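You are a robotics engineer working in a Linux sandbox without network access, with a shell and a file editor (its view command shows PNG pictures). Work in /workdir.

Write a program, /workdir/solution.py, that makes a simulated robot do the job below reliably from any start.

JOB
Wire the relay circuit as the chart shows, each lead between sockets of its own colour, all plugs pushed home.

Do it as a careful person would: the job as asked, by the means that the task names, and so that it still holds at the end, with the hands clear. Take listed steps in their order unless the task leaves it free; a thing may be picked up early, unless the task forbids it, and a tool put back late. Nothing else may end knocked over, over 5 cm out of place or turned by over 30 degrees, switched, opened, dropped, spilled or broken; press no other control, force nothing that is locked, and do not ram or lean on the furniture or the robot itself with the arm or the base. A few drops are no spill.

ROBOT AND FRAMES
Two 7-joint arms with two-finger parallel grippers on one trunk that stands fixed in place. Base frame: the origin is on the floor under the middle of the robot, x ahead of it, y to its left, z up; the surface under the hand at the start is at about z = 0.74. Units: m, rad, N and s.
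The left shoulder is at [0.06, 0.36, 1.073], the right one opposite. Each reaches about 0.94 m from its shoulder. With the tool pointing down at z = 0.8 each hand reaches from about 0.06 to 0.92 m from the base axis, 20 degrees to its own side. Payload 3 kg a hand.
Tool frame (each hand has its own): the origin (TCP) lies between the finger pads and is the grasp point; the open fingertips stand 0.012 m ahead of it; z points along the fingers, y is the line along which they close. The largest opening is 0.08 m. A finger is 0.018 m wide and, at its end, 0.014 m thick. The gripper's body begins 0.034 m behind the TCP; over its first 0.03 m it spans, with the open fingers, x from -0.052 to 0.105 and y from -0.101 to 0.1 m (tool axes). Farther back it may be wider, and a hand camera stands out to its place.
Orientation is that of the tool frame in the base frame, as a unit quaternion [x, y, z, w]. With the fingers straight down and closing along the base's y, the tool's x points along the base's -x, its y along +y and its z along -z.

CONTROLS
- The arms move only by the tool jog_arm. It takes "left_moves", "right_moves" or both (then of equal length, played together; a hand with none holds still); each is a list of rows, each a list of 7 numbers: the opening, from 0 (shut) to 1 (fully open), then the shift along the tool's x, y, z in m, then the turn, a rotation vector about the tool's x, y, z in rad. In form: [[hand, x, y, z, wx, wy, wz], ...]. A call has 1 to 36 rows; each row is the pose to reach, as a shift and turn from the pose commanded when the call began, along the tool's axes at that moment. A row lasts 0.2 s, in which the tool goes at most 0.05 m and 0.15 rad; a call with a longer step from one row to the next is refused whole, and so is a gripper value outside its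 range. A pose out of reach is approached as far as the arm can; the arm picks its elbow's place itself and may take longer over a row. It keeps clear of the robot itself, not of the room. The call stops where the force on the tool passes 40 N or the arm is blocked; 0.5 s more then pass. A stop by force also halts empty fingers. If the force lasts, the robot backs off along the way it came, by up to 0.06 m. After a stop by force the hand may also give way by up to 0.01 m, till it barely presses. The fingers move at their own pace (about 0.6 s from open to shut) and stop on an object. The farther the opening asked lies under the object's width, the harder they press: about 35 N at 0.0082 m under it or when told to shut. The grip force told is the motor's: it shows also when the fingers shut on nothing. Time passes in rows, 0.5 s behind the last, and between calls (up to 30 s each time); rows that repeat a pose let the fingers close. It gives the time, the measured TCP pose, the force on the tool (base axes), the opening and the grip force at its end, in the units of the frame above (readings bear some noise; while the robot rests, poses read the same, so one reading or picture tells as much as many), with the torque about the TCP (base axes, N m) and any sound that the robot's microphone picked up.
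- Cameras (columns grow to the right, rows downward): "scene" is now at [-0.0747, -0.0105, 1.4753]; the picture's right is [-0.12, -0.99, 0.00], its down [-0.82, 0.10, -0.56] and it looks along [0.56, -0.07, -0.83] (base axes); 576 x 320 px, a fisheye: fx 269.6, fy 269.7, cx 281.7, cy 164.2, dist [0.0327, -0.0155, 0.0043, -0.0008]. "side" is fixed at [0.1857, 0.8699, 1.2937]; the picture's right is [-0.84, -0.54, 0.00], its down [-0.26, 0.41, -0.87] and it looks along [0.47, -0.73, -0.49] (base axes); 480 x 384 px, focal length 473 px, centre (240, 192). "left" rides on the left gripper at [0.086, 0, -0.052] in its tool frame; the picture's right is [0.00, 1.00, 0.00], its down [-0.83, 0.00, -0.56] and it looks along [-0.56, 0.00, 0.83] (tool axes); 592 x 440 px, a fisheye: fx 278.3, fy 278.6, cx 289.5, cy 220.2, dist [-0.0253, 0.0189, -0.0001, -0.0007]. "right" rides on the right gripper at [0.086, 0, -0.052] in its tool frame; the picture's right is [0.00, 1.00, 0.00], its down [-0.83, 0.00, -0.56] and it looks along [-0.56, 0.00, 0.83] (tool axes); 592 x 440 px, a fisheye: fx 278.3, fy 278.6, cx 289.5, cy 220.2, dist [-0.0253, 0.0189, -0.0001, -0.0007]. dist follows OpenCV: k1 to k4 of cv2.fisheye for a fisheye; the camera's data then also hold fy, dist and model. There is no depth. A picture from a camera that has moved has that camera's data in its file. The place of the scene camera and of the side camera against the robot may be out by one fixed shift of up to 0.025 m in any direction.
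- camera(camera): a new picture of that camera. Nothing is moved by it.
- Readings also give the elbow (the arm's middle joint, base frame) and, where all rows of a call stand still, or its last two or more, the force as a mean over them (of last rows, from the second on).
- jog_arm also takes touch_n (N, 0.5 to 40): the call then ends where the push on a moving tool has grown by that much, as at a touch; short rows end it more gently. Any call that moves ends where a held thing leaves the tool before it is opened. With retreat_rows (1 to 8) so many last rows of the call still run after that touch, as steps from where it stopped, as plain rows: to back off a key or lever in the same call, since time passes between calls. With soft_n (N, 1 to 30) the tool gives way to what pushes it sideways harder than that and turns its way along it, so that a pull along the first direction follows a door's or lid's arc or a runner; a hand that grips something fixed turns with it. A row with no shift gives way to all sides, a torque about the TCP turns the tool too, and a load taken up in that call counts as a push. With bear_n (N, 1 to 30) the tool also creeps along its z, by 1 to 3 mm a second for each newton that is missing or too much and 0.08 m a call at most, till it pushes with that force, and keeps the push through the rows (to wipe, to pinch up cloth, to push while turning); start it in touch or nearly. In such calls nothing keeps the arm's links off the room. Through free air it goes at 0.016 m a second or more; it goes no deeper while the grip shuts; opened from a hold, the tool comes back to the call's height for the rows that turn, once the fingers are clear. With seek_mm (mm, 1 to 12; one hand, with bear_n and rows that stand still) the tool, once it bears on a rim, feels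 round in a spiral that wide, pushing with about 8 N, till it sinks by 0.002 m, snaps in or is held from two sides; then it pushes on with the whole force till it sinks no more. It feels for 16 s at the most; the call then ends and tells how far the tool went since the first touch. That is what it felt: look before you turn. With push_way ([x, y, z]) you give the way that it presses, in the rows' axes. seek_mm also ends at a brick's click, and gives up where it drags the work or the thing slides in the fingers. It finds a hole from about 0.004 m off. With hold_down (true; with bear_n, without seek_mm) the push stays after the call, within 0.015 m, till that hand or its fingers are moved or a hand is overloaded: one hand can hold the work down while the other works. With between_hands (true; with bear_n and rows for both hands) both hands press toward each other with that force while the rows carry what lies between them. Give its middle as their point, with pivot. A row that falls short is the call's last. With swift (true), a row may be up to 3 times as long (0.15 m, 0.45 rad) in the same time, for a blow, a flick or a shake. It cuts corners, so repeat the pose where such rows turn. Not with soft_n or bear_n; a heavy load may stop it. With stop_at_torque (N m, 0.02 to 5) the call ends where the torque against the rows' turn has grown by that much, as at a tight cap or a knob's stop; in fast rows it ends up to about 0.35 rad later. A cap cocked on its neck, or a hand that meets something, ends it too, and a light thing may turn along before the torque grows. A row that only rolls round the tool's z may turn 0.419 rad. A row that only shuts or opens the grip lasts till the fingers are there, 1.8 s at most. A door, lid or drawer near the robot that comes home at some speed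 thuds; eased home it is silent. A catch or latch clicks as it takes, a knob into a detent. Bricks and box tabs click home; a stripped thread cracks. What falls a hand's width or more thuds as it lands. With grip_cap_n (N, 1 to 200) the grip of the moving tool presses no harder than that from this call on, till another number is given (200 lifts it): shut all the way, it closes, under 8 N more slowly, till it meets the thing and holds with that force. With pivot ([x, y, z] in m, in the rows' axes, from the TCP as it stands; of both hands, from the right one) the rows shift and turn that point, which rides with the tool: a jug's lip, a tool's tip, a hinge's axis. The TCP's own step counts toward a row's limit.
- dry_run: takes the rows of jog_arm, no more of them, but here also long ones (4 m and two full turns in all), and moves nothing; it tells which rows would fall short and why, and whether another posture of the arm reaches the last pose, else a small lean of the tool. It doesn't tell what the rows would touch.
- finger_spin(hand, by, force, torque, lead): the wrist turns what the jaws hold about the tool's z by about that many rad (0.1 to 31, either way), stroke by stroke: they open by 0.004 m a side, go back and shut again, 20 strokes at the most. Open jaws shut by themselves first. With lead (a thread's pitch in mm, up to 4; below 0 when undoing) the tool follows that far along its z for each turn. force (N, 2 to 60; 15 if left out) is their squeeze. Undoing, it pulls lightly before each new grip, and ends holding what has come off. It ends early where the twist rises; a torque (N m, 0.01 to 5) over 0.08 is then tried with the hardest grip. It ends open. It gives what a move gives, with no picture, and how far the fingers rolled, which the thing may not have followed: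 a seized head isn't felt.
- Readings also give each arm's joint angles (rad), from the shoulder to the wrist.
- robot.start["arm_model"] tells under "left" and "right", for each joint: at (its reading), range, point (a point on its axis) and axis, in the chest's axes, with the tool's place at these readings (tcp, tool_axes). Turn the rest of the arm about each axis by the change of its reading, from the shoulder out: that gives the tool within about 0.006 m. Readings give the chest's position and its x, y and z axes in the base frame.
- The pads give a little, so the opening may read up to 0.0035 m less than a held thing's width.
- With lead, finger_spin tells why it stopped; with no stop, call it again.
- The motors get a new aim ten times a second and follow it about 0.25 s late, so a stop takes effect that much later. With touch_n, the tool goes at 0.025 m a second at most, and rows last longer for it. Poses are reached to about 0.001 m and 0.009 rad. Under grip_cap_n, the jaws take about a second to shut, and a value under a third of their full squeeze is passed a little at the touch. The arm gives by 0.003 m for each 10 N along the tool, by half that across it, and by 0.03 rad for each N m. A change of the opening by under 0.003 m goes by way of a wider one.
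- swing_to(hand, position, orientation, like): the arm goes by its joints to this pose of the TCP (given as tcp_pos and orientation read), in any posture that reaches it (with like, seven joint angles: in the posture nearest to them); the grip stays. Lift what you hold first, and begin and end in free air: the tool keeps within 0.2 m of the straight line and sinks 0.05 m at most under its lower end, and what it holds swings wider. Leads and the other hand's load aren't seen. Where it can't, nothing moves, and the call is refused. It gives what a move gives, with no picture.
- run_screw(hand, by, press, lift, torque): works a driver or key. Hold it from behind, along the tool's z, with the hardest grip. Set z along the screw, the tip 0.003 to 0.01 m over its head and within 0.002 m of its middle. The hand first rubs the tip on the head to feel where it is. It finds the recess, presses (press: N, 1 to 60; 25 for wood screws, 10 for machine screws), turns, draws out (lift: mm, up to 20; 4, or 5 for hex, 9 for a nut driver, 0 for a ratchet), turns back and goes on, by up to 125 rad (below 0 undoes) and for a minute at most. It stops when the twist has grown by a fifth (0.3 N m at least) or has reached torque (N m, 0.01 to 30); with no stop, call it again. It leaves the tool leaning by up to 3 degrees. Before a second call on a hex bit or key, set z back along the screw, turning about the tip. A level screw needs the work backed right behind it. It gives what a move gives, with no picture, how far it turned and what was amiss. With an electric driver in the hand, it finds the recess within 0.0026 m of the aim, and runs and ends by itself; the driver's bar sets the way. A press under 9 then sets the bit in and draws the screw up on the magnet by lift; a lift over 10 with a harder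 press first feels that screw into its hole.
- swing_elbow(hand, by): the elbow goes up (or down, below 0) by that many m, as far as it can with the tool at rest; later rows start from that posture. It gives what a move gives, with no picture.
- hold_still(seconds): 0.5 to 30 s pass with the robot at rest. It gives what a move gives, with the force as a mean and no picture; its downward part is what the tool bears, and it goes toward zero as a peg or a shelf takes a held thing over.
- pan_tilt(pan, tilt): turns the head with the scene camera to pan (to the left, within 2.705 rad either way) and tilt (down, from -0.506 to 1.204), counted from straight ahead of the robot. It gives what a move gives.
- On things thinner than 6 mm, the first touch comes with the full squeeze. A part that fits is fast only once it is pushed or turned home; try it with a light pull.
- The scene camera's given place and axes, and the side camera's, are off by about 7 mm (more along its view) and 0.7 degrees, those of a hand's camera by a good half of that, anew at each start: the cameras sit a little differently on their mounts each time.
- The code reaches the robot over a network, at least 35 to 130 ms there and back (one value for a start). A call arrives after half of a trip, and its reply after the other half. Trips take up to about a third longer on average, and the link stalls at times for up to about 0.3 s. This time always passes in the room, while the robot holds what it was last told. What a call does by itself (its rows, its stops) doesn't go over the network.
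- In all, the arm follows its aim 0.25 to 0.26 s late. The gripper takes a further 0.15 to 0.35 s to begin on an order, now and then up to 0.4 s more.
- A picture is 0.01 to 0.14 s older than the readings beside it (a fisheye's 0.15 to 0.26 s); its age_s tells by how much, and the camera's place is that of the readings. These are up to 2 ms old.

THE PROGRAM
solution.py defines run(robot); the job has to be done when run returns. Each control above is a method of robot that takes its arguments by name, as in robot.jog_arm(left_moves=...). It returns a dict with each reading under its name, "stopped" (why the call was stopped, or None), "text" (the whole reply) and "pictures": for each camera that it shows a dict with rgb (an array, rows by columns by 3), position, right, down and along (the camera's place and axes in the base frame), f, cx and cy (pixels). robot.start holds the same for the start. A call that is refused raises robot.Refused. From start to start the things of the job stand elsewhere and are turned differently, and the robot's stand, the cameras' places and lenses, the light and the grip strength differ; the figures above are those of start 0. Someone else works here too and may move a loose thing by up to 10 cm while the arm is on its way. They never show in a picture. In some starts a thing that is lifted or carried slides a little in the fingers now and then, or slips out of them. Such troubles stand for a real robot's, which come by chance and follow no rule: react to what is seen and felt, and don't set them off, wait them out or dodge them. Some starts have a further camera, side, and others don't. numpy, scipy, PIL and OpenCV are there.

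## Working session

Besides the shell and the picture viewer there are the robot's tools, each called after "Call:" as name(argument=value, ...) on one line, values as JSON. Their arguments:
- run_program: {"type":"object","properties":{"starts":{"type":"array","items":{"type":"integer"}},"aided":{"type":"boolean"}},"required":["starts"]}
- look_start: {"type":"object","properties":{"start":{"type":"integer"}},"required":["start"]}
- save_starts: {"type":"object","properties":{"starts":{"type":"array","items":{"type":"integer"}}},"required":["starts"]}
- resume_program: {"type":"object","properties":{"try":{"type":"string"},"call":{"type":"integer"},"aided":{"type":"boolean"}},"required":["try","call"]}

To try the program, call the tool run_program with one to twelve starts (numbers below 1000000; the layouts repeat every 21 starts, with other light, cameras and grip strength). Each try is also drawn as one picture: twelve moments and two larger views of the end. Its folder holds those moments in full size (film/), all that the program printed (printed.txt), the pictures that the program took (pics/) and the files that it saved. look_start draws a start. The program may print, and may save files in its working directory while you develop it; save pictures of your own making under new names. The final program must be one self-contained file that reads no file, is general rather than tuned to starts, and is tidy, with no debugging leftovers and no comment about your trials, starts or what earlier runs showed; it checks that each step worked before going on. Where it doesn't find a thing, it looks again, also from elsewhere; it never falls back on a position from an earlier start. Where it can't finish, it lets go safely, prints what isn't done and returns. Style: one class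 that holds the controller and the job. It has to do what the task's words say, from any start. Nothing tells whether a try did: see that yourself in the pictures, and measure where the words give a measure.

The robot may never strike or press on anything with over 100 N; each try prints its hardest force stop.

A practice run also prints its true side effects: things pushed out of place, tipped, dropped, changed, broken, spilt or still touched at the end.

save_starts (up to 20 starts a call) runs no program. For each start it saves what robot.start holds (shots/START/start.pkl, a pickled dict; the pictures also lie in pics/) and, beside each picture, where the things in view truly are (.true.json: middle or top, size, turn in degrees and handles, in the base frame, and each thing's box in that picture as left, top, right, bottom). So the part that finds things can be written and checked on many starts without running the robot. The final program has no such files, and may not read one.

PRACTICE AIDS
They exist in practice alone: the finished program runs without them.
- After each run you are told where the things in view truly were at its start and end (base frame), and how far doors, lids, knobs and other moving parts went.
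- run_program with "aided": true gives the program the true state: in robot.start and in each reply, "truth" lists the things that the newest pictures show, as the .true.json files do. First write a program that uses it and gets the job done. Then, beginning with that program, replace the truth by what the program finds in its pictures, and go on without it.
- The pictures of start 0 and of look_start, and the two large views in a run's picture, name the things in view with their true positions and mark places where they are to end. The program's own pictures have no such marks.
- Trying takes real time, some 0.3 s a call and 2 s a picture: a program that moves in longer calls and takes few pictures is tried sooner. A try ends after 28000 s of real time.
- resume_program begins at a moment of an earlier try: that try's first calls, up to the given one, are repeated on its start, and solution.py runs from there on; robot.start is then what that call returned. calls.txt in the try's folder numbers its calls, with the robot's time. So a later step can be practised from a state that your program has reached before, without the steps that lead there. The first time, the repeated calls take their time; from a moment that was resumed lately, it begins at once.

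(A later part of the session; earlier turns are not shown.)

```bash
cd /workdir && cat src/c_job.py
```

```text
    # ---- Loose plugs ----

    def plugs_in(self, views, colours=(RED, YELLOW, BLUE)):
        """The plugs lying on the bench, each as its best view shows it."""
        found = []
        for view in views:
            def allowed(points):
                local = self.from_board(points)
                return ((box_distance(local, BENCH) < 0) & (box_distance(local, CHART) > 0)
                        & (np.linalg.norm(points - view["eye"], axis=1) < 0.56))

            for colour in colours:
                found += lying_plugs(view, colour, BENCH_Z + PLUG_RADIUS, allowed)
        plugs = []
        for plug in sorted(found, key=lambda p: 0.3 * np.linalg.norm(p.front - p.view["eye"]) - p.score):
            if plug.score > 0.75 and all(plug_distance(plug_middle(plug), other) > 0.009 for other in plugs):
                plugs.append(plug)
        return plugs

    def in_lane(self, plug):
        return box_distance(self.from_board(plug_middle(plug)), LANE) < 0

    def survey(self, spots):
        """The plugs that both hands see when aimed at these spots on their own sides."""
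        views = []
        for x, y, pitch in spots:
            views += self.look_from({hand: aimed(self.on_bench(x, y * side), 0.38, self.yaw, np.radians(pitch))
                                     for hand, side in SIDE.items()})
        return self.plugs_in(views)

    def lane_plugs(self, hand, y):
        """The plugs in the lane in front of the board, seen from above."""
        self.withdraw(OTHER[hand])
        pose = aimed(self.on_bench(-0.20, y), 0.35, self.yaw, np.radians(15))
        self.swing(hand, pose)
        return [plug for plug in self.plugs_in(self.look_from({hand: pose})) if self.in_lane(plug)]

    # ---- Picking up ----

    def clearance(self, pose, opening):
        """How far the hand at this pose stays from the board, its plugs, the chart and the wall."""
        fingers = [box_points(finger_box(side, opening), 0.012) for side in (1, -1)]
        points = self.from_board(pose[:3] + np.vstack([self.hand_points, *fingers]) @ tool_axes(pose).T)
        boxes = [MODULES, BASE_PLATE, CHART, WALL]
        boxes += [STANDING_PLUG * (2, 2, 1.6) + self.from_board(self.socket(name)) for name in self.plugged]
        return min(box_distance(points, box).min() for box in boxes)

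    def grasp_at(self, hand, plug, back, opening, skew, tilt, roll):
        """The grasp this far behind a plug's front face, with the fingertips on the bench."""
        yaw = self.within_range(hand, np.arctan2(-plug.pin[1], -plug.pin[0]) + skew)
        pose = posed(plug.front - back * plug.pin, yaw, tilt, roll)
        tips = np.array([(x, side * (opening / 2 + t), FINGERTIP) for side in (1, -1)
                         for x in (-0.009, 0, 0.009) for t in (0, FINGER_THICKNESS / 2, FINGER_THICKNESS)])
        tips = tips @ tool_axes(pose).T
        pose = shifted(pose, (BENCH_Z - pose[2] - tips[:, 2].min()) / np.cos(roll) * approach(pose))
        under = pose[:3] + tips
        under[:, 2] = BENCH_Z + 0.005
        litter = sample(plug.view["masks"].any(0).astype(np.float32), project(plug.view, under)).mean()
        cost = 6 * litter + 2 * abs(skew) + 5 * abs(roll) + 0.5 * (back < 0) + 0.3 * abs(yaw + 0.3 * SIDE[hand])
        cost += sum(1.0 for place, missed in self.missed
                    if np.linalg.norm(place - plug.front) < 0.01 and abs(missed - back) < 0.003)
        return Grasp(pose, opening, 2 * (PLUG_RADIUS if back > 0 else PIN_RADIUS), plug, cost)

    def grasps(self, hand, plug, slanted):
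        """The ways to grip a plug that keep the hand clear of things, the best one first."""
        if slanted:
            options = [(GRIP_BACK, opening, 0, -SLANT, 0) for opening in (PICK_OPENING, NARROW_OPENING)]
        else:
            holds = ((0.015, PICK_OPENING), (0.015, NARROW_OPENING), (0.022, NARROW_OPENING), (-0.0115, 0.012))
            options = [(*hold, *np.radians([skew, tilt, roll])) for hold in holds for skew in (0, -15, 15)
                       for tilt, roll in ((0, 0), (-15, 0), (20, 0), (0, 9), (0, -9), (0, 12), (0, -12), (0, 14), (0, -14))
                       if hold[0] > 0 or skew == roll == 0]
        grasps = [self.grasp_at(hand, plug, *option) for option in options]
        grasps = [grasp._replace(cost=grasp.cost + (0 if slanted else abs(grasp.pose[4])) - 20 * grasp.opening)
                  for grasp in grasps if self.clearance(grasp.pose, grasp.opening) > 0.0025]
        return sorted(grasps, key=lambda grasp: grasp.cost)

    def best_grasp(self, hand, plugs, slanted):
        """The best grasp on any of the plugs that the hand can reach, or None."""
        grasps = sorted((grasp for plug in plugs for grasp in self.grasps(hand, plug, slanted)),
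                        key=lambda grasp: grasp.cost)
        for grasp in grasps[:12]:
            hover = shifted(grasp.pose, HOVER * approach(grasp.pose))
            if self.reaches(hand, *self.transit(hand, hover), grasp.pose):
                return grasp
        return None

    def look_closely(self, hand, grasp, slanted):
        """Hovers over a grasp and plans it anew from a close view, following a plug that has moved."""
        for _ in range(3):
            self.opening[hand] = 0.05
            self.go(hand, *self.transit(hand, shifted(grasp.pose, HOVER * approach(grasp.pose))), rest=2)
            view = self.look(hand)
            gap, plug = min(((np.linalg.norm(plug.front - grasp.plug.front), plug)
                             for plug in self.plugs_in([view], [grasp.plug.colour])),
                            key=lambda pair: pair[0], default=(np.inf, None))
            if gap > 0.12:
                break
            front, pin, _ = fit_plug([view], plug.colour, plug.front, plug.pin, UP,
                                     np.array([0.004, 0.004, 0.001, 0.2, 0.05]))
            grasp = self.best_grasp(hand, [plug._replace(front=front, pin=unit(pin * (1, 1, 0)))], slanted)
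            if grasp is None:
                break
            if gap < 0.02:
                return grasp
        raise Setback("a plug can't be gripped where it was seen")

    def pick(self, hand, grasp, slanted):
        """Grips a lying plug and lifts it a little."""
        self.withdraw(OTHER[hand])
        grasp = self.look_closely(hand, grasp, slanted)
        way = approach(grasp.pose)
        self.missed.append((grasp.plug.front, (grasp.plug.front - grasp.pose[:3]) @ grasp.plug.pin))
        self.opening[hand] = grasp.opening
        self.go(hand, shifted(grasp.pose, 0.025 * way), rest=1)
        self.settle(hand, shifted(grasp.pose, 0.025 * way), 0.0015)
        self.touch_down(hand, way, (self.pose(hand) - grasp.pose)[:3] @ way)
        if (self.pose(hand) - grasp.pose)[:3] @ way > 0.0045:
            raise Setback("the fingers met something above the bench")
        self.grip(hand, 0)
        self.held[hand] = grasp._replace(pose=self.pose(hand))
        if not self.holds(hand):
            raise Setback("the fingers didn't close on the plug")
        self.missed.pop()
        self.go(hand, shifted(self.pose(hand), 0.06 * way), step=0.02)

    def in_hand(self, hand):
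        """The held plug's front face and pin in the tool frame, as it lay when it was gripped."""
        grasp = self.held[hand]
        axes = tool_axes(grasp.pose)
        return (grasp.plug.front - grasp.pose[:3]) @ axes * (1, 0, 1), unit(grasp.plug.pin @ axes * (1, 0, 1))

    # ---- Laying out ----

    def release(self, hand):
        self.held[hand] = None
        self.grip(hand, NARROW_OPENING)

    def set_down(self, hand, x, y, yaw, *path):
        """Carries the held plug along a path and lays it on the bench with its pin toward the robot."""
        grasp = self.held[hand]
        pose = posed(self.on_bench(x, y, grasp.pose[2] - BENCH_Z), self.yaw + yaw, grasp.pose[4])
        self.go(hand, *path, shifted(pose, 0.02 * UP), step=0.03)
        self.touch_down(hand, UP, self.pose(hand)[2] - pose[2])
        self.release(hand)
        self.go(hand, shifted(self.pose(hand), 0.05 * UP))

    def lay_out(self, hand, x, tail_y, head_y):
        """Lifts the held lead till it hangs and lays it down as a U that opens toward the robot."""
        tilt = self.held[hand].pose[4]
        behind = self.in_hand(hand)[0] @ tool_axes(posed([0, 0, 0], 0, tilt))[0] + 0.015

        def over(ahead, share, height):
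            return posed(self.on_bench(x + ahead - behind, tail_y + share * (head_y - tail_y), height),
                         self.yaw, tilt)

        here = self.pose(hand)
        top = posed([min(here[0], 0.6 + 0.2 * here[4]), here[1], BENCH_Z + LEAD_DROP + 0.05], *here[3:5])
        self.go(hand, shifted(here, 0.1 * UP), top)
        self.go(hand, over(-0.105, 0, LEAD_DROP + 0.04), gentle=True, rest=2)
        self.go(hand, over(-0.105, 0, LEAD_DROP - 0.015), step=0.02, rest=2)
        splay = 0.25 * np.sign(tail_y - head_y)
        self.set_down(hand, x - behind, head_y, splay, over(-0.045, 0, 0.35), over(0.025, 0.85, 0.16))

    def pick_any(self, plugs):
        """Picks up one of these plugs upright, trying them in turn. Returns the hand."""
        for index, plug in enumerate(plugs):
            hand = "left" if plug.front[1] > 0 else "right"
            near = [other for other in plugs[index:] if np.linalg.norm(other.front - plug.front) < 0.06]
            self.withdraw(OTHER[hand])
            grasp = self.best_grasp(hand, near, False)
            if grasp:
                self.pick(hand, grasp, False)
                return hand
        raise Setback("no plug of the lead can be gripped")

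    def park(self, plugs, others):
        """Moves the lead of one of these plugs to the emptier front corner of the bench."""
        hand = self.pick_any(plugs)
        side = np.sign(self.from_board(self.pose(hand)[:3])[1])
        places = [self.from_board(plug.front) for plug in others if not self.in_lane(plug)]
        y = max((0.30, 0.35, 0.40), key=lambda y: min(
            (np.linalg.norm(place[:2] - (-0.2, side * (y + 0.05))) for place in places), default=0))
        self.lay_out(hand, -0.29, side * (y + 0.11), side * y)

    def stage(self, hand, name):
        """Lays the held lead out in front of a socket."""
        y, side = SOCKETS[name][1], SIDE[self.hand_for(name)]
        self.lay_out(hand, -0.26, y + 0.02 * side, y - 0.14 * side)

    def fetch(self, colour):
        """Clears the lane and picks up a lead of this colour. Returns the hand that has it."""
        for _ in range(4):
            plugs = self.survey([(-0.21, 0.24, 11), (0.0, 0.36, 23)])
            if not any(plug.colour == colour for plug in plugs):
                plugs = self.survey([(-0.3, 0.40, 5), (-0.05, 0.24, 10), (0.05, 0.44, 30)])
            plugs.sort(key=lambda plug: abs(self.from_board(plug.front)[1]))
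            own = [plug for plug in plugs if plug.colour == colour]
            strangers = [plug for plug in plugs if self.in_lane(plug) and plug.colour != colour]
            crowd = [plug for plug in own if self.in_lane(plug)]
            if not strangers and len(crowd) <= 2:
                return self.pick_any(own)
            self.park(strangers or crowd[::-1], plugs)
        raise Setback("the bench in front of the board isn't clear")

    # ---- Plugging in ----

    def hand_for(self, name):
        """The hand that wires the lead which starts at this socket."""
        return "left" if self.socket(name)[1] > 0.03 else "right"

    def station(self, name):
        return posed(self.on_bench(-0.11, SOCKETS[name][1], 0.18), self.yaw, SLANT)

    def measure_grip(self, hand, name):
        """Turns the held plug pin down in front of a socket and measures it with both cameras."""
        helper, colour, station = OTHER[hand], SOCKETS[name][2], self.station(name)
        here = self.pose(hand)
        self.go(hand, posed(np.r_[here[:2], BENCH_Z + 0.12], here[3], -SLANT / 2), station, step=0.03)
        front, pin = self.in_hand(hand)
        for angle in (115, 100, 125):
            pose = aimed(station[:3], 0.30, self.yaw + SIDE[hand] * np.radians(angle), np.radians(76))
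            if not self.reaches(helper, pose):
                continue
            views = self.look_from({helper: pose}) + [self.look(hand)]
            if not self.holds(hand):
                raise Setback(f"a plug slipped out of the {hand} hand")
            front, pin, fitted = self.fit_held(hand, colour, views, front, pin)
            print("FIT", front, np.degrees(np.arctan2(pin[0], pin[2])), fitted)
            if fitted[0] >= 14 and fitted[1] >= 8:
                self.withdraw(helper)
                return front, pin
        raise Setback("the held plug can't be made out")

    def fit_held(self, hand, colour, views, front, pin):
        """The held plug's pose in the tool frame, and how many outline points fit in each view."""
        position, axes = self.measured(hand)
        middle, aside = front - PLUG_BODY / 2 * pin, np.cross([0, 1, 0], pin)
        grid = np.array(list(itertools.product(np.arange(-12, 13, 2.0), np.arange(-8, 9, 2.0), np.arange(-24, 25, 6.0))))
        pins = unit(pin + np.tan(np.radians(grid[:, 2:])) * aside)
        fronts = middle + 0.001 * grid[:, :2] @ [pin, aside] + PLUG_BODY / 2 * pins
        scores = sum(plug_match(view, colour, position + fronts @ axes.T, pins @ axes.T) for view in views)
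        best = np.argmax(scores - 0.001 * np.linalg.norm(grid * (1, 1, 0.3), axis=1))
        front, pin, fitted = fit_plug(views, colour, position + axes @ fronts[best], axes @ pins[best], axes[:, 1],
                                      np.array([0.004, 0.004, 0.001, 0.15, 0.03]))
        return (front - position) @ axes * (1, 0, 1), unit(pin @ axes * (1, 0, 1)), fitted

    def seated_pose(self, hand, name):
        """The pose in which the hand holds its plug upright and home in a socket."""
        front, pin = self.measure_grip(hand, name)
        lean = np.arctan2(pin[0], pin[2])
        pose = posed(self.socket(name) + (SEATED - PIN) * UP, self.yaw, np.clip(lean, *np.radians([30, 52])))
        pose = shifted(pose, -tool_axes(pose) @ (front + PIN * pin))
        fingertips = pose[2] + (box_points(finger_box(1, 0)) @ tool_axes(pose).T)[:, 2].min()
        if abs(lean - pose[4]) > np.radians(4) or front @ pin > 0.031 or fingertips < self.socket(name)[2] + 0.002:
            raise Setback("the plug sits badly in the fingers")
        return pose

    def push_home(self, hand, seated):
        """Feels for the hole and pushes the plug in. Tells if it snapped home."""
        start = shifted(seated, (PIN + 0.002) * UP)
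        self.go(hand, start)
        self.settle(hand, start, 0.0006)
        self.move({hand: [self.pose(hand)]}, rest=2, bear_n=15, seek_mm=4,
                  push_way=(-UP @ self.measured(hand)[1]).tolist())
        for _ in range(3):
            left = self.pose(hand)[2] - seated[2]
            print("DEPTH", left, self.push(hand), (self.pose(hand) - seated)[:2])
            if self.readings.get("heard") or left > PIN - 0.005 or self.push(hand) > 25:
                break
            self.move({hand: [shifted(self.pose(hand), -0.006 * UP)]}, step=0.0015, rest=2)
        return bool(self.readings.get("heard")) and self.pose(hand)[2] - seated[2] < 0.004

    def plug_in(self, hand, name, loop_behind):
        """Sets the held plug on a socket, pushes it home and lets go."""
        seated = self.seated_pose(hand, name)
        if loop_behind:
            y = SOCKETS[name][1]
            self.go(hand, *(posed(self.on_bench(x, y, height), *seated[3:5])
                            for x, height in ((-0.04, 0.31), (0.11, 0.31), (0.11, 0.18), (SOCKETS[name][0], 0.18))),
                    step=0.03)
        else:
            self.go(hand, shifted(seated, 0.065 * UP), step=0.03)
        self.go(hand, shifted(seated, (PIN + 0.02) * UP), rest=2)
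        self.look(hand)
        if not self.push_home(hand, seated):
            raise Setback(f"the plug didn't go home in {name}")
        self.plugged[name] = self.pose(hand), self.held[hand]
        self.release(hand)
        back = -0.05 * tool_axes(seated)[:, 2]
        self.go(hand, shifted(self.pose(hand), back), step=0.02, rest=2)
        self.look(hand)
        self.go(hand, shifted(self.pose(hand), back + 0.1 * UP))

    def unplug(self, hand, name):
        """Draws a plug out of its socket and lays its lead out again."""
        pose, grasp = self.plugged[name]
        back = -0.05 * tool_axes(pose)[:, 2]
        self.withdraw(OTHER[hand])
        self.opening[hand] = PICK_OPENING
        self.go(hand, *self.transit(hand, shifted(pose, 2 * back)), shifted(pose, back))
        self.go(hand, pose, step=0.01)
        self.settle(hand, pose, 0.001)
        self.grip(hand, 0)
        self.held[hand] = grasp
        del self.plugged[name]
        self.go(hand, shifted(self.pose(hand), (PIN + 0.01) * UP), step=0.003)
        self.stage(hand, name)

    # ---- The job ----

    def connect(self, first, second):
        """Joins two sockets with a lead of their colour."""
        hand, (x, y, colour) = self.hand_for(first), SOCKETS[first]
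        if first not in self.plugged:
            self.stage(self.fetch(colour), first)
            plugs = self.lane_plugs(hand, y - 0.06 * SIDE[hand])
            if [plug.colour for plug in plugs] != [colour, colour]:
                raise Setback("the lead doesn't lie alone in front of the board")
            grasp = self.best_grasp(hand, [min(plugs, key=lambda plug: SIDE[hand] * plug.front[1])], True)
            if grasp is None:
                raise Setback("the lead doesn't lie as it should")
            self.pick(hand, grasp, True)
            self.plug_in(hand, first, False)
        for _ in range(3):
            plugs = [plug for plug in self.lane_plugs(hand, y) if plug.colour == colour]
            if len(plugs) != 1:
                break
            grasp = self.best_grasp(hand, plugs, True)
            if grasp:
                self.pick(hand, grasp, True)
                return self.plug_in(hand, second, x > 0)
            grasp = self.best_grasp(hand, plugs, False)
            if grasp is None:
                break
            self.pick(hand, grasp, False)
            self.set_down(hand, x - 0.26, y, 0)
        self.unplug(hand, first)
        raise Setback("the lead's free plug couldn't be had")

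    def recover(self, name):
        """Empties the hands, laying a held plug down in front of a socket, and raises them."""
        for hand in SIDE:
            if self.held[hand] and self.holds(hand):
                here = self.pose(hand)
                above = shifted(here, max(0.03, BENCH_Z + 0.16 - here[2]) * UP)
                self.withdraw(OTHER[hand])
                self.go(hand, above, step=0.01)
                x, y = SOCKETS[name][0] - 0.26, SOCKETS[name][1]
                self.set_down(hand, x, y, 0, posed(self.on_bench(x, y, 0.14), self.yaw, min(here[4], 0)))
            elif self.opening[hand] == 0:
                self.release(hand)
        for hand in SIDE:
            self.withdraw(hand)

    def wire(self):
        """Does the whole job. Returns the connections that are missing."""
        self.find_board()
        for first, second in WIRING:
            for _ in range(8):
                try:
                    self.connect(first, second)
                    break
                except Setback as setback:
                    print(f"{first} to {second}: {setback}")
                    self.recover(first)
            else:
                return
            print("CONNECTED", first, second)
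            hand = self.hand_for(first)
            self.swing(hand, aimed(self.on_bench(0, 0, BOARD_TOP), 0.3, self.yaw, np.radians(50)))
            self.look(hand)
        for hand in SIDE:
            self.withdraw(hand)
```

Call:
run_program(starts=[0,2,5,7,9,13,14,15], aided=true)

```text
start 0: the program ran to its end; ended at 835 s after 551 calls; force stops 1, the hardest at 40 N; side effects: none; picture: runs/010_start0/film.png
truly, at the start (base frame, m): red lead middle [0.697, 0.469, 0.743]; red plug middle [0.586, 0.516, 0.746], turned 81.0 degrees; red plug middle [0.571, 0.481, 0.746], turned 75.0 degrees; yellow lead middle [0.809, 0.432, 0.744]; yellow plug middle [0.693, 0.46, 0.747], turned 89.0 degrees; yellow plug middle [0.68, 0.427, 0.746], turned 85.0 degrees; blue lead middle [0.709, 0.326, 0.743]; blue plug middle [0.588, 0.354, 0.746], turned 86.0 degrees; blue plug middle [0.585, 0.316, 0.746], turned 86.0 degrees; red lead middle [0.609, -0.23, 0.743]; red plug middle [0.506, -0.161, 0.746], turned 65.0 degrees; red plug middle [0.49, -0.196, 0.746], turned 65.0 degrees; yellow lead middle [0.626, -0.326, 0.743]; yellow plug middle [0.52, -0.261, 0.746], turned 67.0 degrees; yellow plug middle [0.505, -0.296, 0.746], turned 67.0 degrees; blue lead middle [0.837, -0.405, 0.743]
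truly, at the end (base frame, m): red lead middle [0.741, 0.189, 0.832]; red plug middle [0.671, 0.211, 0.812], turned 103.0 degrees; red plug middle [0.671, 0.138, 0.812], turned 100.0 degrees; yellow lead middle [0.71, -0.003, 0.834]; yellow plug middle [0.621, 0.002, 0.812], turned 95.0 degrees; yellow plug middle [0.671, -0.071, 0.812], turned 94.0 degrees; blue lead middle [0.609, -0.022, 0.823]; blue plug middle [0.621, -0.071, 0.812], turned 84.0 degrees; blue plug middle [0.621, 0.096, 0.812], turned 140.0 degrees; red lead middle [0.736, 0.058, 0.823]; red plug middle [0.671, 0.096, 0.812], turned 101.0 degrees; red plug middle [0.671, 0.002, 0.812], turned 99.0 degrees; yellow lead middle [0.618, 0.089, 0.824]; yellow plug middle [0.671, 0.044, 0.812], turned 87.0 degrees; yellow plug middle [0.621, 0.211, 0.812], turned 90.0 degrees; blue lead middle [0.633, 0.08, 0.839]
RELAY 11 to SUPPLY 24V b: the fingers didn't close on the plug
plugged 12 real 1692

start 2: the program ran to its end; ended at 793 s after 500 calls; force stops 0; side effects: red lead a is still touched; picture: runs/010_start2/film.png
truly, at the start (base frame, m): red lead middle [0.725, 0.545, 0.743]; red plug middle [0.614, 0.49, 0.746], turned 125.0 degrees; red plug middle [0.636, 0.459, 0.746], turned 125.0 degrees; yellow lead middle [0.627, 0.244, 0.743]; yellow plug middle [0.518, 0.261, 0.746], turned 67.0 degrees; yellow plug middle [0.503, 0.226, 0.746], turned 67.0 degrees; blue lead middle [0.557, 0.208, 0.745]; blue plug middle [0.457, 0.151, 0.746], turned 113.0 degrees; blue plug middle [0.472, 0.116, 0.746], turned 113.0 degrees; red lead middle [0.7, -0.244, 0.743]; red plug middle [0.581, -0.208, 0.746], turned 82.0 degrees; red plug middle [0.577, -0.246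, 0.746], turned 82.0 degrees; yellow lead middle [0.802, -0.325, 0.743]; yellow plug middle [0.681, -0.312, 0.747], turned -101.0 degrees; yellow plug middle [0.685, -0.344, 0.749], turned -72.0 degrees; blue lead middle [0.684, -0.351, 0.743]
truly, at the end (base frame, m): red lead middle [0.392, -0.435, 0.855]; red plug middle [0.357, -0.386, 0.946], turned -55.0 degrees; red plug middle [0.277, -0.527, 0.75], turned 169.0 degrees; yellow lead middle [0.447, 0.521, 0.744]; yellow plug middle [0.339, 0.604, 0.747], turned 42.0 degrees; yellow plug middle [0.349, 0.418, 0.747], turned 99.0 degrees; blue lead middle [0.45, 0.501, 0.743]; blue plug middle [0.319, 0.531, 0.747], turned 82.0 degrees; blue plug middle [0.372, 0.382, 0.747], turned 112.0 degrees; red lead middle [0.742, 0.009, 0.833]; red plug middle [0.671, 0.046, 0.812], turned 101.0 degrees; red plug middle [0.671, -0.048, 0.812], turned 94.0 degrees; yellow lead middle [0.802, -0.325, 0.743]; yellow plug middle [0.681, -0.312, 0.747], turned -101.0 degrees; yellow plug middle [0.685, -0.344, 0.749], turned -72.0 degrees; blue lead middle [0.684, -0.351, 0.743]
RELAY 11 to SUPPLY 24V b: the left hand didn't get through: out of reach
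SUPPLY 24V a to SENSOR IN: the plug didn't go home in SENSOR IN
SUPPLY 24V a to SENSOR IN: the lead's free plug couldn't be had
SUPPLY 24V a to SENSOR IN: the lead doesn't lie alone in front of the board
SUPPLY 24V a to SENSOR IN: the right hand didn't get through: stopped in row 9 (right hand): the arm was blocked; the commanded pose is now the measured one
SUPPLY 24V a to SENSOR IN: the right hand didn't get through: stopped in row 5 (right hand): the arm was blocked; the commanded pose is now the measured one
SUPPLY 24V a to SENSOR IN: the lead doesn't lie alone in front of the board
SUPPLY 24V a to SENSOR IN: the right hand didn't get through: stopped in row 6 (right hand): the arm was blocked (forearm on something outside); the commanded pose is now the measured one
curred:

Traceback (most recent call last):
  File "solution.py", line 1031, in run
    w.wire()
    ~~~~~~^^
  File "solution.py", line 985, in wire
    self.recover(first)
    ~~~~~~~~~~~~^^^^^^^
  File "solution.py", line 967, in recover
    self.go(hand, above, step=0.01)
    ~~~~~~~^^^^^^^^^^^^^^^^^^^^^^^^
  File "solution.py", line 454, in go
    raise Setback(f"the {hand} hand didn't get through: {stopped}")
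<run_path>.Setback: the right hand didn't get through: stopped in row 3 (right hand): the arm was blocked (forearm on something outside); the commanded pose is now the measured one

plugged 2 real 1486

start 5: the program ran to its end; ended at 866 s after 556 calls; force stops 0; side effects: none; picture: runs/010_start5/film.png
truly, at the start (base frame, m): red lead middle [0.621, 0.401, 0.743]; red plug middle [0.497, 0.394, 0.746], turned 101.0 degrees; red plug middle [0.503, 0.369, 0.746], turned 97.0 degrees; yellow lead middle [0.598, 0.33, 0.744]; yellow plug middle [0.492, 0.272, 0.746], turned 126.0 degrees; yellow plug middle [0.51, 0.239, 0.746], turned 130.0 degrees; blue lead middle [0.78, 0.223, 0.743]; blue plug middle [0.694, 0.253, 0.746], turned 75.0 degrees; blue plug middle [0.684, 0.217, 0.746], turned 75.0 degrees; red lead middle [0.82, -0.248, 0.743]; red plug middle [0.696, -0.254, 0.746], turned 102.0 degrees; red plug middle [0.704, -0.291, 0.746], turned 102.0 degrees; yellow lead middle [0.654, -0.323, 0.743]; yellow plug middle [0.528, -0.33, 0.746], turned 113.0 degrees; yellow plug middle [0.543, -0.365, 0.746], turned 113.0 degrees; blue lead middle [0.647, -0.452, 0.743]
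truly, at the end (base frame, m): red lead middle [0.672, 0.008, 0.839]; red plug middle [0.671, 0.038, 0.812], turned 82.0 degrees; red plug middle [0.671, 0.111, 0.812], turned 51.0 degrees; yellow lead middle [0.617, -0.013, 0.824]; yellow plug middle [0.621, 0.111, 0.812], turned -96.0 degrees; yellow plug middle [0.671, -0.056, 0.812], turned -100.0 degrees; blue lead middle [0.622, -0.05, 0.859]; blue plug middle [0.621, -0.171, 0.812], turned 107.0 degrees; blue plug middle [0.621, -0.004, 0.812], turned -104.0 degrees; red lead middle [0.741, -0.041, 0.83]; red plug middle [0.671, -0.004, 0.812], turned 107.0 degrees; red plug middle [0.671, -0.098, 0.812], turned 95.0 degrees; yellow lead middle [0.637, -0.172, 0.825]; yellow plug middle [0.621, -0.098, 0.812], turned -35.0 degrees; yellow plug middle [0.671, -0.171, 0.812], turned 74.0 degrees; blue lead middle [0.612, -0.063, 0.834]
SUPPLY 24V a to SENSOR IN: the plug sits badly in the fingers
RELAY A1 to SENSOR OUT: the fingers met something above the bench
plugged 12 real 1728

start 7: the program ran to its end; ended at 204 s after 137 calls; force stops 1, the hardest at 40 N; side effects: none; picture: runs/010_start7/film.png
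truly, at the start (base frame, m): red lead middle [0.612, 0.326, 0.743]; red plug middle [0.52, 0.41, 0.746], turned 56.0 degrees; red plug middle [0.499, 0.378, 0.746], turned 56.0 degrees; yellow lead middle [0.844, 0.252, 0.743]; yellow plug middle [0.72, 0.256, 0.746], turned 97.0 degrees; yellow plug middle [0.725, 0.218, 0.746], turned 97.0 degrees; blue lead middle [0.591, 0.189, 0.749]; blue plug middle [0.48, 0.139, 0.746], turned 124.0 degrees; blue plug middle [0.501, 0.108, 0.746], turned 124.0 degrees; red lead middle [0.57, -0.237, 0.756]; red plug middle [0.454, -0.177, 0.747], turned 68.0 degrees; red plug middle [0.458, -0.224, 0.747], turned 64.0 degrees; yellow lead middle [0.593, -0.261, 0.753]; yellow plug middle [0.471, -0.286, 0.746], turned 108.0 degrees; yellow plug middle [0.498, -0.341, 0.746], turned 132.0 degrees; blue lead middle [0.767, -0.509, 0.743]
truly, at the end (base frame, m): red lead middle [0.612, 0.326, 0.743]; red plug middle [0.52, 0.41, 0.746], turned 56.0 degrees; red plug middle [0.5, 0.378, 0.747], turned 57.0 degrees; yellow lead middle [0.844, 0.252, 0.743]; yellow plug middle [0.72, 0.256, 0.746], turned 97.0 degrees; yellow plug middle [0.725, 0.218, 0.746], turned 97.0 degrees; blue lead middle [0.464, 0.323, 0.744]; blue plug middle [0.335, 0.375, 0.747], turned 78.0 degrees; blue plug middle [0.352, 0.267, 0.747], turned 97.0 degrees; red lead middle [0.491, -0.02, 0.743]; red plug middle [0.367, 0.047, 0.747], turned 95.0 degrees; red plug middle [0.399, -0.147, 0.747], turned 134.0 degrees; yellow lead middle [0.53, -0.172, 0.753]; yellow plug middle [0.441, -0.254, 0.748], turned -54.0 degrees; yellow plug middle [0.456, -0.267, 0.747], turned -36.0 degrees; blue lead middle [0.767, -0.509, 0.743]
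RELAY 11 to SUPPLY 24V b: the fingers didn't close on the plug
RELAY 11 to SUPPLY 24V b: the lead doesn't lie alone in front of the board
RELAY 11 to SUPPLY 24V b: a plug can't be gripped where it was seen
RELAY 11 to SUPPLY 24V b: a plug can't be gripped where it was seen
RELAY 11 to SUPPLY 24V b: a plug can't be gripped where it was seen
RELAY 11 to SUPPLY 24V b: a plug can't be gripped where it was seen
le "solution.py", line 985, in wire
    self.recover(first)
    ~~~~~~~~~~~~^^^^^^^
  File "solution.py", line 973, in recover
    self.withdraw(hand)
    ~~~~~~~~~~~~~^^^^^^
  File "solution.py", line 507, in withdraw
    self.swing(hand, self.home(hand))
    ~~~~~~~~~~^^^^^^^^^^^^^^^^^^^^^^^
  File "solution.py", line 503, in swing
    self.go(hand, *self.transit(hand, pose))
    ~~~~~~~^^^^^^^^^^^^^^^^^^^^^^^^^^^^^^^^^
  File "solution.py", line 454, in go
    raise Setback(f"the {hand} hand didn't get through: {stopped}")
<run_path>.Setback: the right hand didn't get through: out of reach

plugged 0 real 306

start 9: the program ran to its end; ended at 1031 s after 672 calls; force stops 0; side effects: none; picture: runs/010_start9/film.png
truly, at the start (base frame, m): red lead middle [0.767, 0.438, 0.743]; red plug middle [0.655, 0.385, 0.746], turned 124.0 degrees; red plug middle [0.676, 0.354, 0.746], turned 124.0 degrees; yellow lead middle [0.615, 0.247, 0.743]; yellow plug middle [0.493, 0.223, 0.746], turned 110.0 degrees; yellow plug middle [0.506, 0.187, 0.746], turned 110.0 degrees; blue lead middle [0.608, 0.038, 0.806]; blue plug middle [0.518, 0.081, 0.746], turned 91.0 degrees; blue plug middle [0.519, 0.043, 0.746], turned 91.0 degrees; red lead middle [0.634, -0.31, 0.743]; red plug middle [0.521, -0.257, 0.746], turned 78.0 degrees; red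 plug middle [0.513, -0.294, 0.746], turned 78.0 degrees; yellow lead middle [0.806, -0.405, 0.743]; yellow plug middle [0.68, -0.401, 0.746], turned 111.0 degrees; yellow plug middle [0.693, -0.436, 0.746], turned 111.0 degrees; blue lead middle [0.677, -0.544, 0.743]
truly, at the end (base frame, m): red lead middle [0.725, 0.059, 0.82]; red plug middle [0.671, 0.061, 0.812], turned 122.0 degrees; red plug middle [0.671, -0.012, 0.812], turned 99.0 degrees; yellow lead middle [0.711, -0.008, 0.841]; yellow plug middle [0.621, 0.061, 0.812], turned 96.0 degrees; yellow plug middle [0.671, -0.106, 0.812], turned 85.0 degrees; blue lead middle [0.585, -0.171, 0.813]; blue plug middle [0.621, -0.221, 0.812], turned 56.0 degrees; blue plug middle [0.621, -0.054, 0.812], turned 149.0 degrees; red lead middle [0.741, -0.108, 0.832]; red plug middle [0.671, -0.054, 0.812], turned 84.0 degrees; red plug middle [0.671, -0.148, 0.812], turned 82.0 degrees; yellow lead middle [0.618, -0.241, 0.824]; yellow plug middle [0.671, -0.221, 0.812], turned 51.0 degrees; yellow plug middle [0.621, -0.148, 0.812], turned 114.0 degrees; blue lead middle [0.614, -0.112, 0.838]
SUPPLY 24V a to SENSOR IN: the plug sits badly in the fingers
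VALVE Y+ to RELAY 14: the lead's free plug couldn't be had
plugged 12 real 1874

start 13: the program ran to its end; ended at 811 s after 515 calls; force stops 0; side effects: none; picture: runs/010_start13/film.png
truly, at the start (base frame, m): red lead middle [0.565, 0.331, 0.743]; red plug middle [0.451, 0.281, 0.746], turned 123.0 degrees; red plug middle [0.472, 0.249, 0.746], turned 123.0 degrees; yellow lead middle [0.746, 0.365, 0.743]; yellow plug middle [0.629, 0.324, 0.746], turned 118.0 degrees; yellow plug middle [0.647, 0.29, 0.746], turned 118.0 degrees; blue lead middle [0.767, 0.213, 0.743]; blue plug middle [0.644, 0.226, 0.746], turned 93.0 degrees; blue plug middle [0.646, 0.188, 0.746], turned 93.0 degrees; red lead middle [0.803, -0.31, 0.743]; red plug middle [0.683, -0.28, 0.746], turned 85.0 degrees; red plug middle [0.679, -0.317, 0.746], turned 85.0 degrees; yellow lead middle [0.691, -0.375, 0.743]; yellow plug middle [0.585, -0.311, 0.746], turned 68.0 degrees; yellow plug middle [0.571, -0.346, 0.746], turned 68.0 degrees; blue lead middle [0.582, -0.423, 0.743]
truly, at the end (base frame, m): red lead middle [0.738, 0.086, 0.827]; red plug middle [0.671, 0.111, 0.812], turned 57.0 degrees; red plug middle [0.671, 0.038, 0.812], turned 107.0 degrees; yellow lead middle [0.707, -0.096, 0.834]; yellow plug middle [0.621, -0.098, 0.812], turned 97.0 degrees; yellow plug middle [0.671, -0.171, 0.812], turned 98.0 degrees; blue lead middle [0.605, -0.122, 0.82]; blue plug middle [0.621, -0.171, 0.812], turned 80.0 degrees; blue plug middle [0.621, -0.004, 0.812], turned 142.0 degrees; red lead middle [0.738, -0.045, 0.825]; red plug middle [0.671, -0.004, 0.812], turned 104.0 degrees; red plug middle [0.671, -0.098, 0.812], turned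 91.0 degrees; yellow lead middle [0.71, 0.046, 0.842]; yellow plug middle [0.621, 0.111, 0.812], turned 79.0 degrees; yellow plug middle [0.671, -0.056, 0.812], turned 96.0 degrees; blue lead middle [0.62, -0.058, 0.845]
plugged 12 real 1556

start 14: the program ran to its end; ended at 520 s after 352 calls; force stops 0; side effects: yellow lead a is still touched; picture: runs/010_start14/film.png
truly, at the start (base frame, m): red lead middle [0.761, 0.514, 0.743]; red plug middle [0.646, 0.469, 0.746], turned 120.0 degrees; red plug middle [0.665, 0.436, 0.746], turned 120.0 degrees; yellow lead middle [0.713, 0.265, 0.743]; yellow plug middle [0.59, 0.277, 0.746], turned 93.0 degrees; yellow plug middle [0.592, 0.239, 0.746], turned 93.0 degrees; blue lead middle [0.789, 0.244, 0.75]; blue plug middle [0.686, 0.301, 0.746], turned 58.0 degrees; blue plug middle [0.666, 0.269, 0.747], turned 58.0 degrees; red lead middle [0.662, -0.176, 0.743]; red plug middle [0.57, -0.092, 0.746], turned 81.0 degrees; red plug middle [0.564, -0.129, 0.746], turned 81.0 degrees; yellow lead middle [0.818, -0.315, 0.743]; yellow plug middle [0.698, -0.285, 0.746], turned 85.0 degrees; yellow plug middle [0.694, -0.323, 0.746], turned 85.0 degrees; blue lead middle [0.671, -0.393, 0.743]
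truly, at the end (base frame, m): red lead middle [0.826, 0.159, 0.823]; red plug middle [0.771, 0.161, 0.812], turned 125.0 degrees; red plug middle [0.771, 0.088, 0.812], turned 97.0 degrees; yellow lead middle [0.815, 0.095, 0.972]; yellow plug middle [0.79, 0.161, 1.061], turned 137.0 degrees; yellow plug middle [0.771, -0.006, 0.812], turned 101.0 degrees; blue lead middle [0.784, 0.243, 0.749]; blue plug middle [0.683, 0.301, 0.747], turned 55.0 degrees; blue plug middle [0.661, 0.271, 0.747], turned 58.0 degrees; red lead middle [0.832, -0.012, 0.879]; red plug middle [0.771, -0.048, 0.812], turned 71.0 degrees; red plug middle [0.771, 0.046, 0.812], turned 89.0 degrees; yellow lead middle [0.818, -0.315, 0.743]; yellow plug middle [0.698, -0.285, 0.746], turned 85.0 degrees; yellow plug middle [0.694, -0.323, 0.746], turned 85.0 degrees; blue lead middle [0.671, -0.393, 0.743]
SUPPLY 24V a to SENSOR IN: the plug sits badly in the fingers
RELAY A1 to SENSOR OUT: the plug sits badly in the fingers
RELAY A1 to SENSOR OUT: the right hand didn't get through: out of reach
ck: the right hand didn't get through: out of reach

During handling of the above exception, another exception occurred:

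Traceback (most recent call last):
  File "solution.py", line 1031, in run
    w.wire()
    ~~~~~~^^
  File "solution.py", line 985, in wire
    self.recover(first)
    ~~~~~~~~~~~~^^^^^^^
  File "solution.py", line 967, in recover
    self.go(hand, above, step=0.01)
    ~~~~~~~^^^^^^^^^^^^^^^^^^^^^^^^
  File "solution.py", line 454, in go
    raise Setback(f"the {hand} hand didn't get through: {stopped}")
<run_path>.Setback: the right hand didn't get through: out of reach

plugged 5 real 1038

start 15: the program ran to its end; ended at 1010 s after 640 calls; force stops 3, the hardest at 40 N; side effects: none; picture: runs/010_start15/film.png
truly, at the start (base frame, m): red lead middle [0.662, 0.496, 0.743]; red plug middle [0.541, 0.523, 0.746], turned 86.0 degrees; red plug middle [0.538, 0.485, 0.746], turned 86.0 degrees; yellow lead middle [0.559, 0.196, 0.776]; yellow plug middle [0.473, 0.272, 0.746], turned 63.0 degrees; yellow plug middle [0.456, 0.238, 0.746], turned 63.0 degrees; blue lead middle [0.731, 0.38, 0.743]; blue plug middle [0.614, 0.339, 0.746], turned 118.0 degrees; blue plug middle [0.632, 0.305, 0.746], turned 118.0 degrees; red lead middle [0.587, -0.161, 0.744]; red plug middle [0.519, -0.069, 0.746], turned 95.0 degrees; red plug middle [0.523, -0.107, 0.746], turned 95.0 degrees; yellow lead middle [0.651, -0.254, 0.743]; yellow plug middle [0.532, -0.22, 0.746], turned 83.0 degrees; yellow plug middle [0.527, -0.257, 0.746], turned 83.0 degrees; blue lead middle [0.79, -0.352, 0.743]
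truly, at the end (base frame, m): red lead middle [0.74, 0.188, 0.83]; red plug middle [0.671, 0.211, 0.812], turned 101.0 degrees; red plug middle [0.671, 0.138, 0.812], turned 97.0 degrees; yellow lead middle [0.707, 0.0, 0.847]; yellow plug middle [0.621, 0.002, 0.812], turned 121.0 degrees; yellow plug middle [0.671, -0.071, 0.812], turned 46.0 degrees; blue lead middle [0.607, -0.021, 0.819]; blue plug middle [0.621, -0.071, 0.812], turned 83.0 degrees; blue plug middle [0.621, 0.096, 0.812], turned 177.0 degrees; red lead middle [0.723, 0.068, 0.822]; red plug middle [0.671, 0.096, 0.812], turned -77.0 degrees; red plug middle [0.671, 0.002, 0.812], turned -119.0 degrees; yellow lead middle [0.626, 0.084, 0.831]; yellow plug middle [0.671, 0.044, 0.812], turned 82.0 degrees; yellow plug middle [0.621, 0.211, 0.812], turned 81.0 degrees; blue lead middle [0.629, 0.036, 0.845]
VALVE Y+ to RELAY 14: the left hand didn't get through: out of reach
VALVE Y+ to RELAY 14: the plug sits badly in the fingers
plugged 12 real 1851
```

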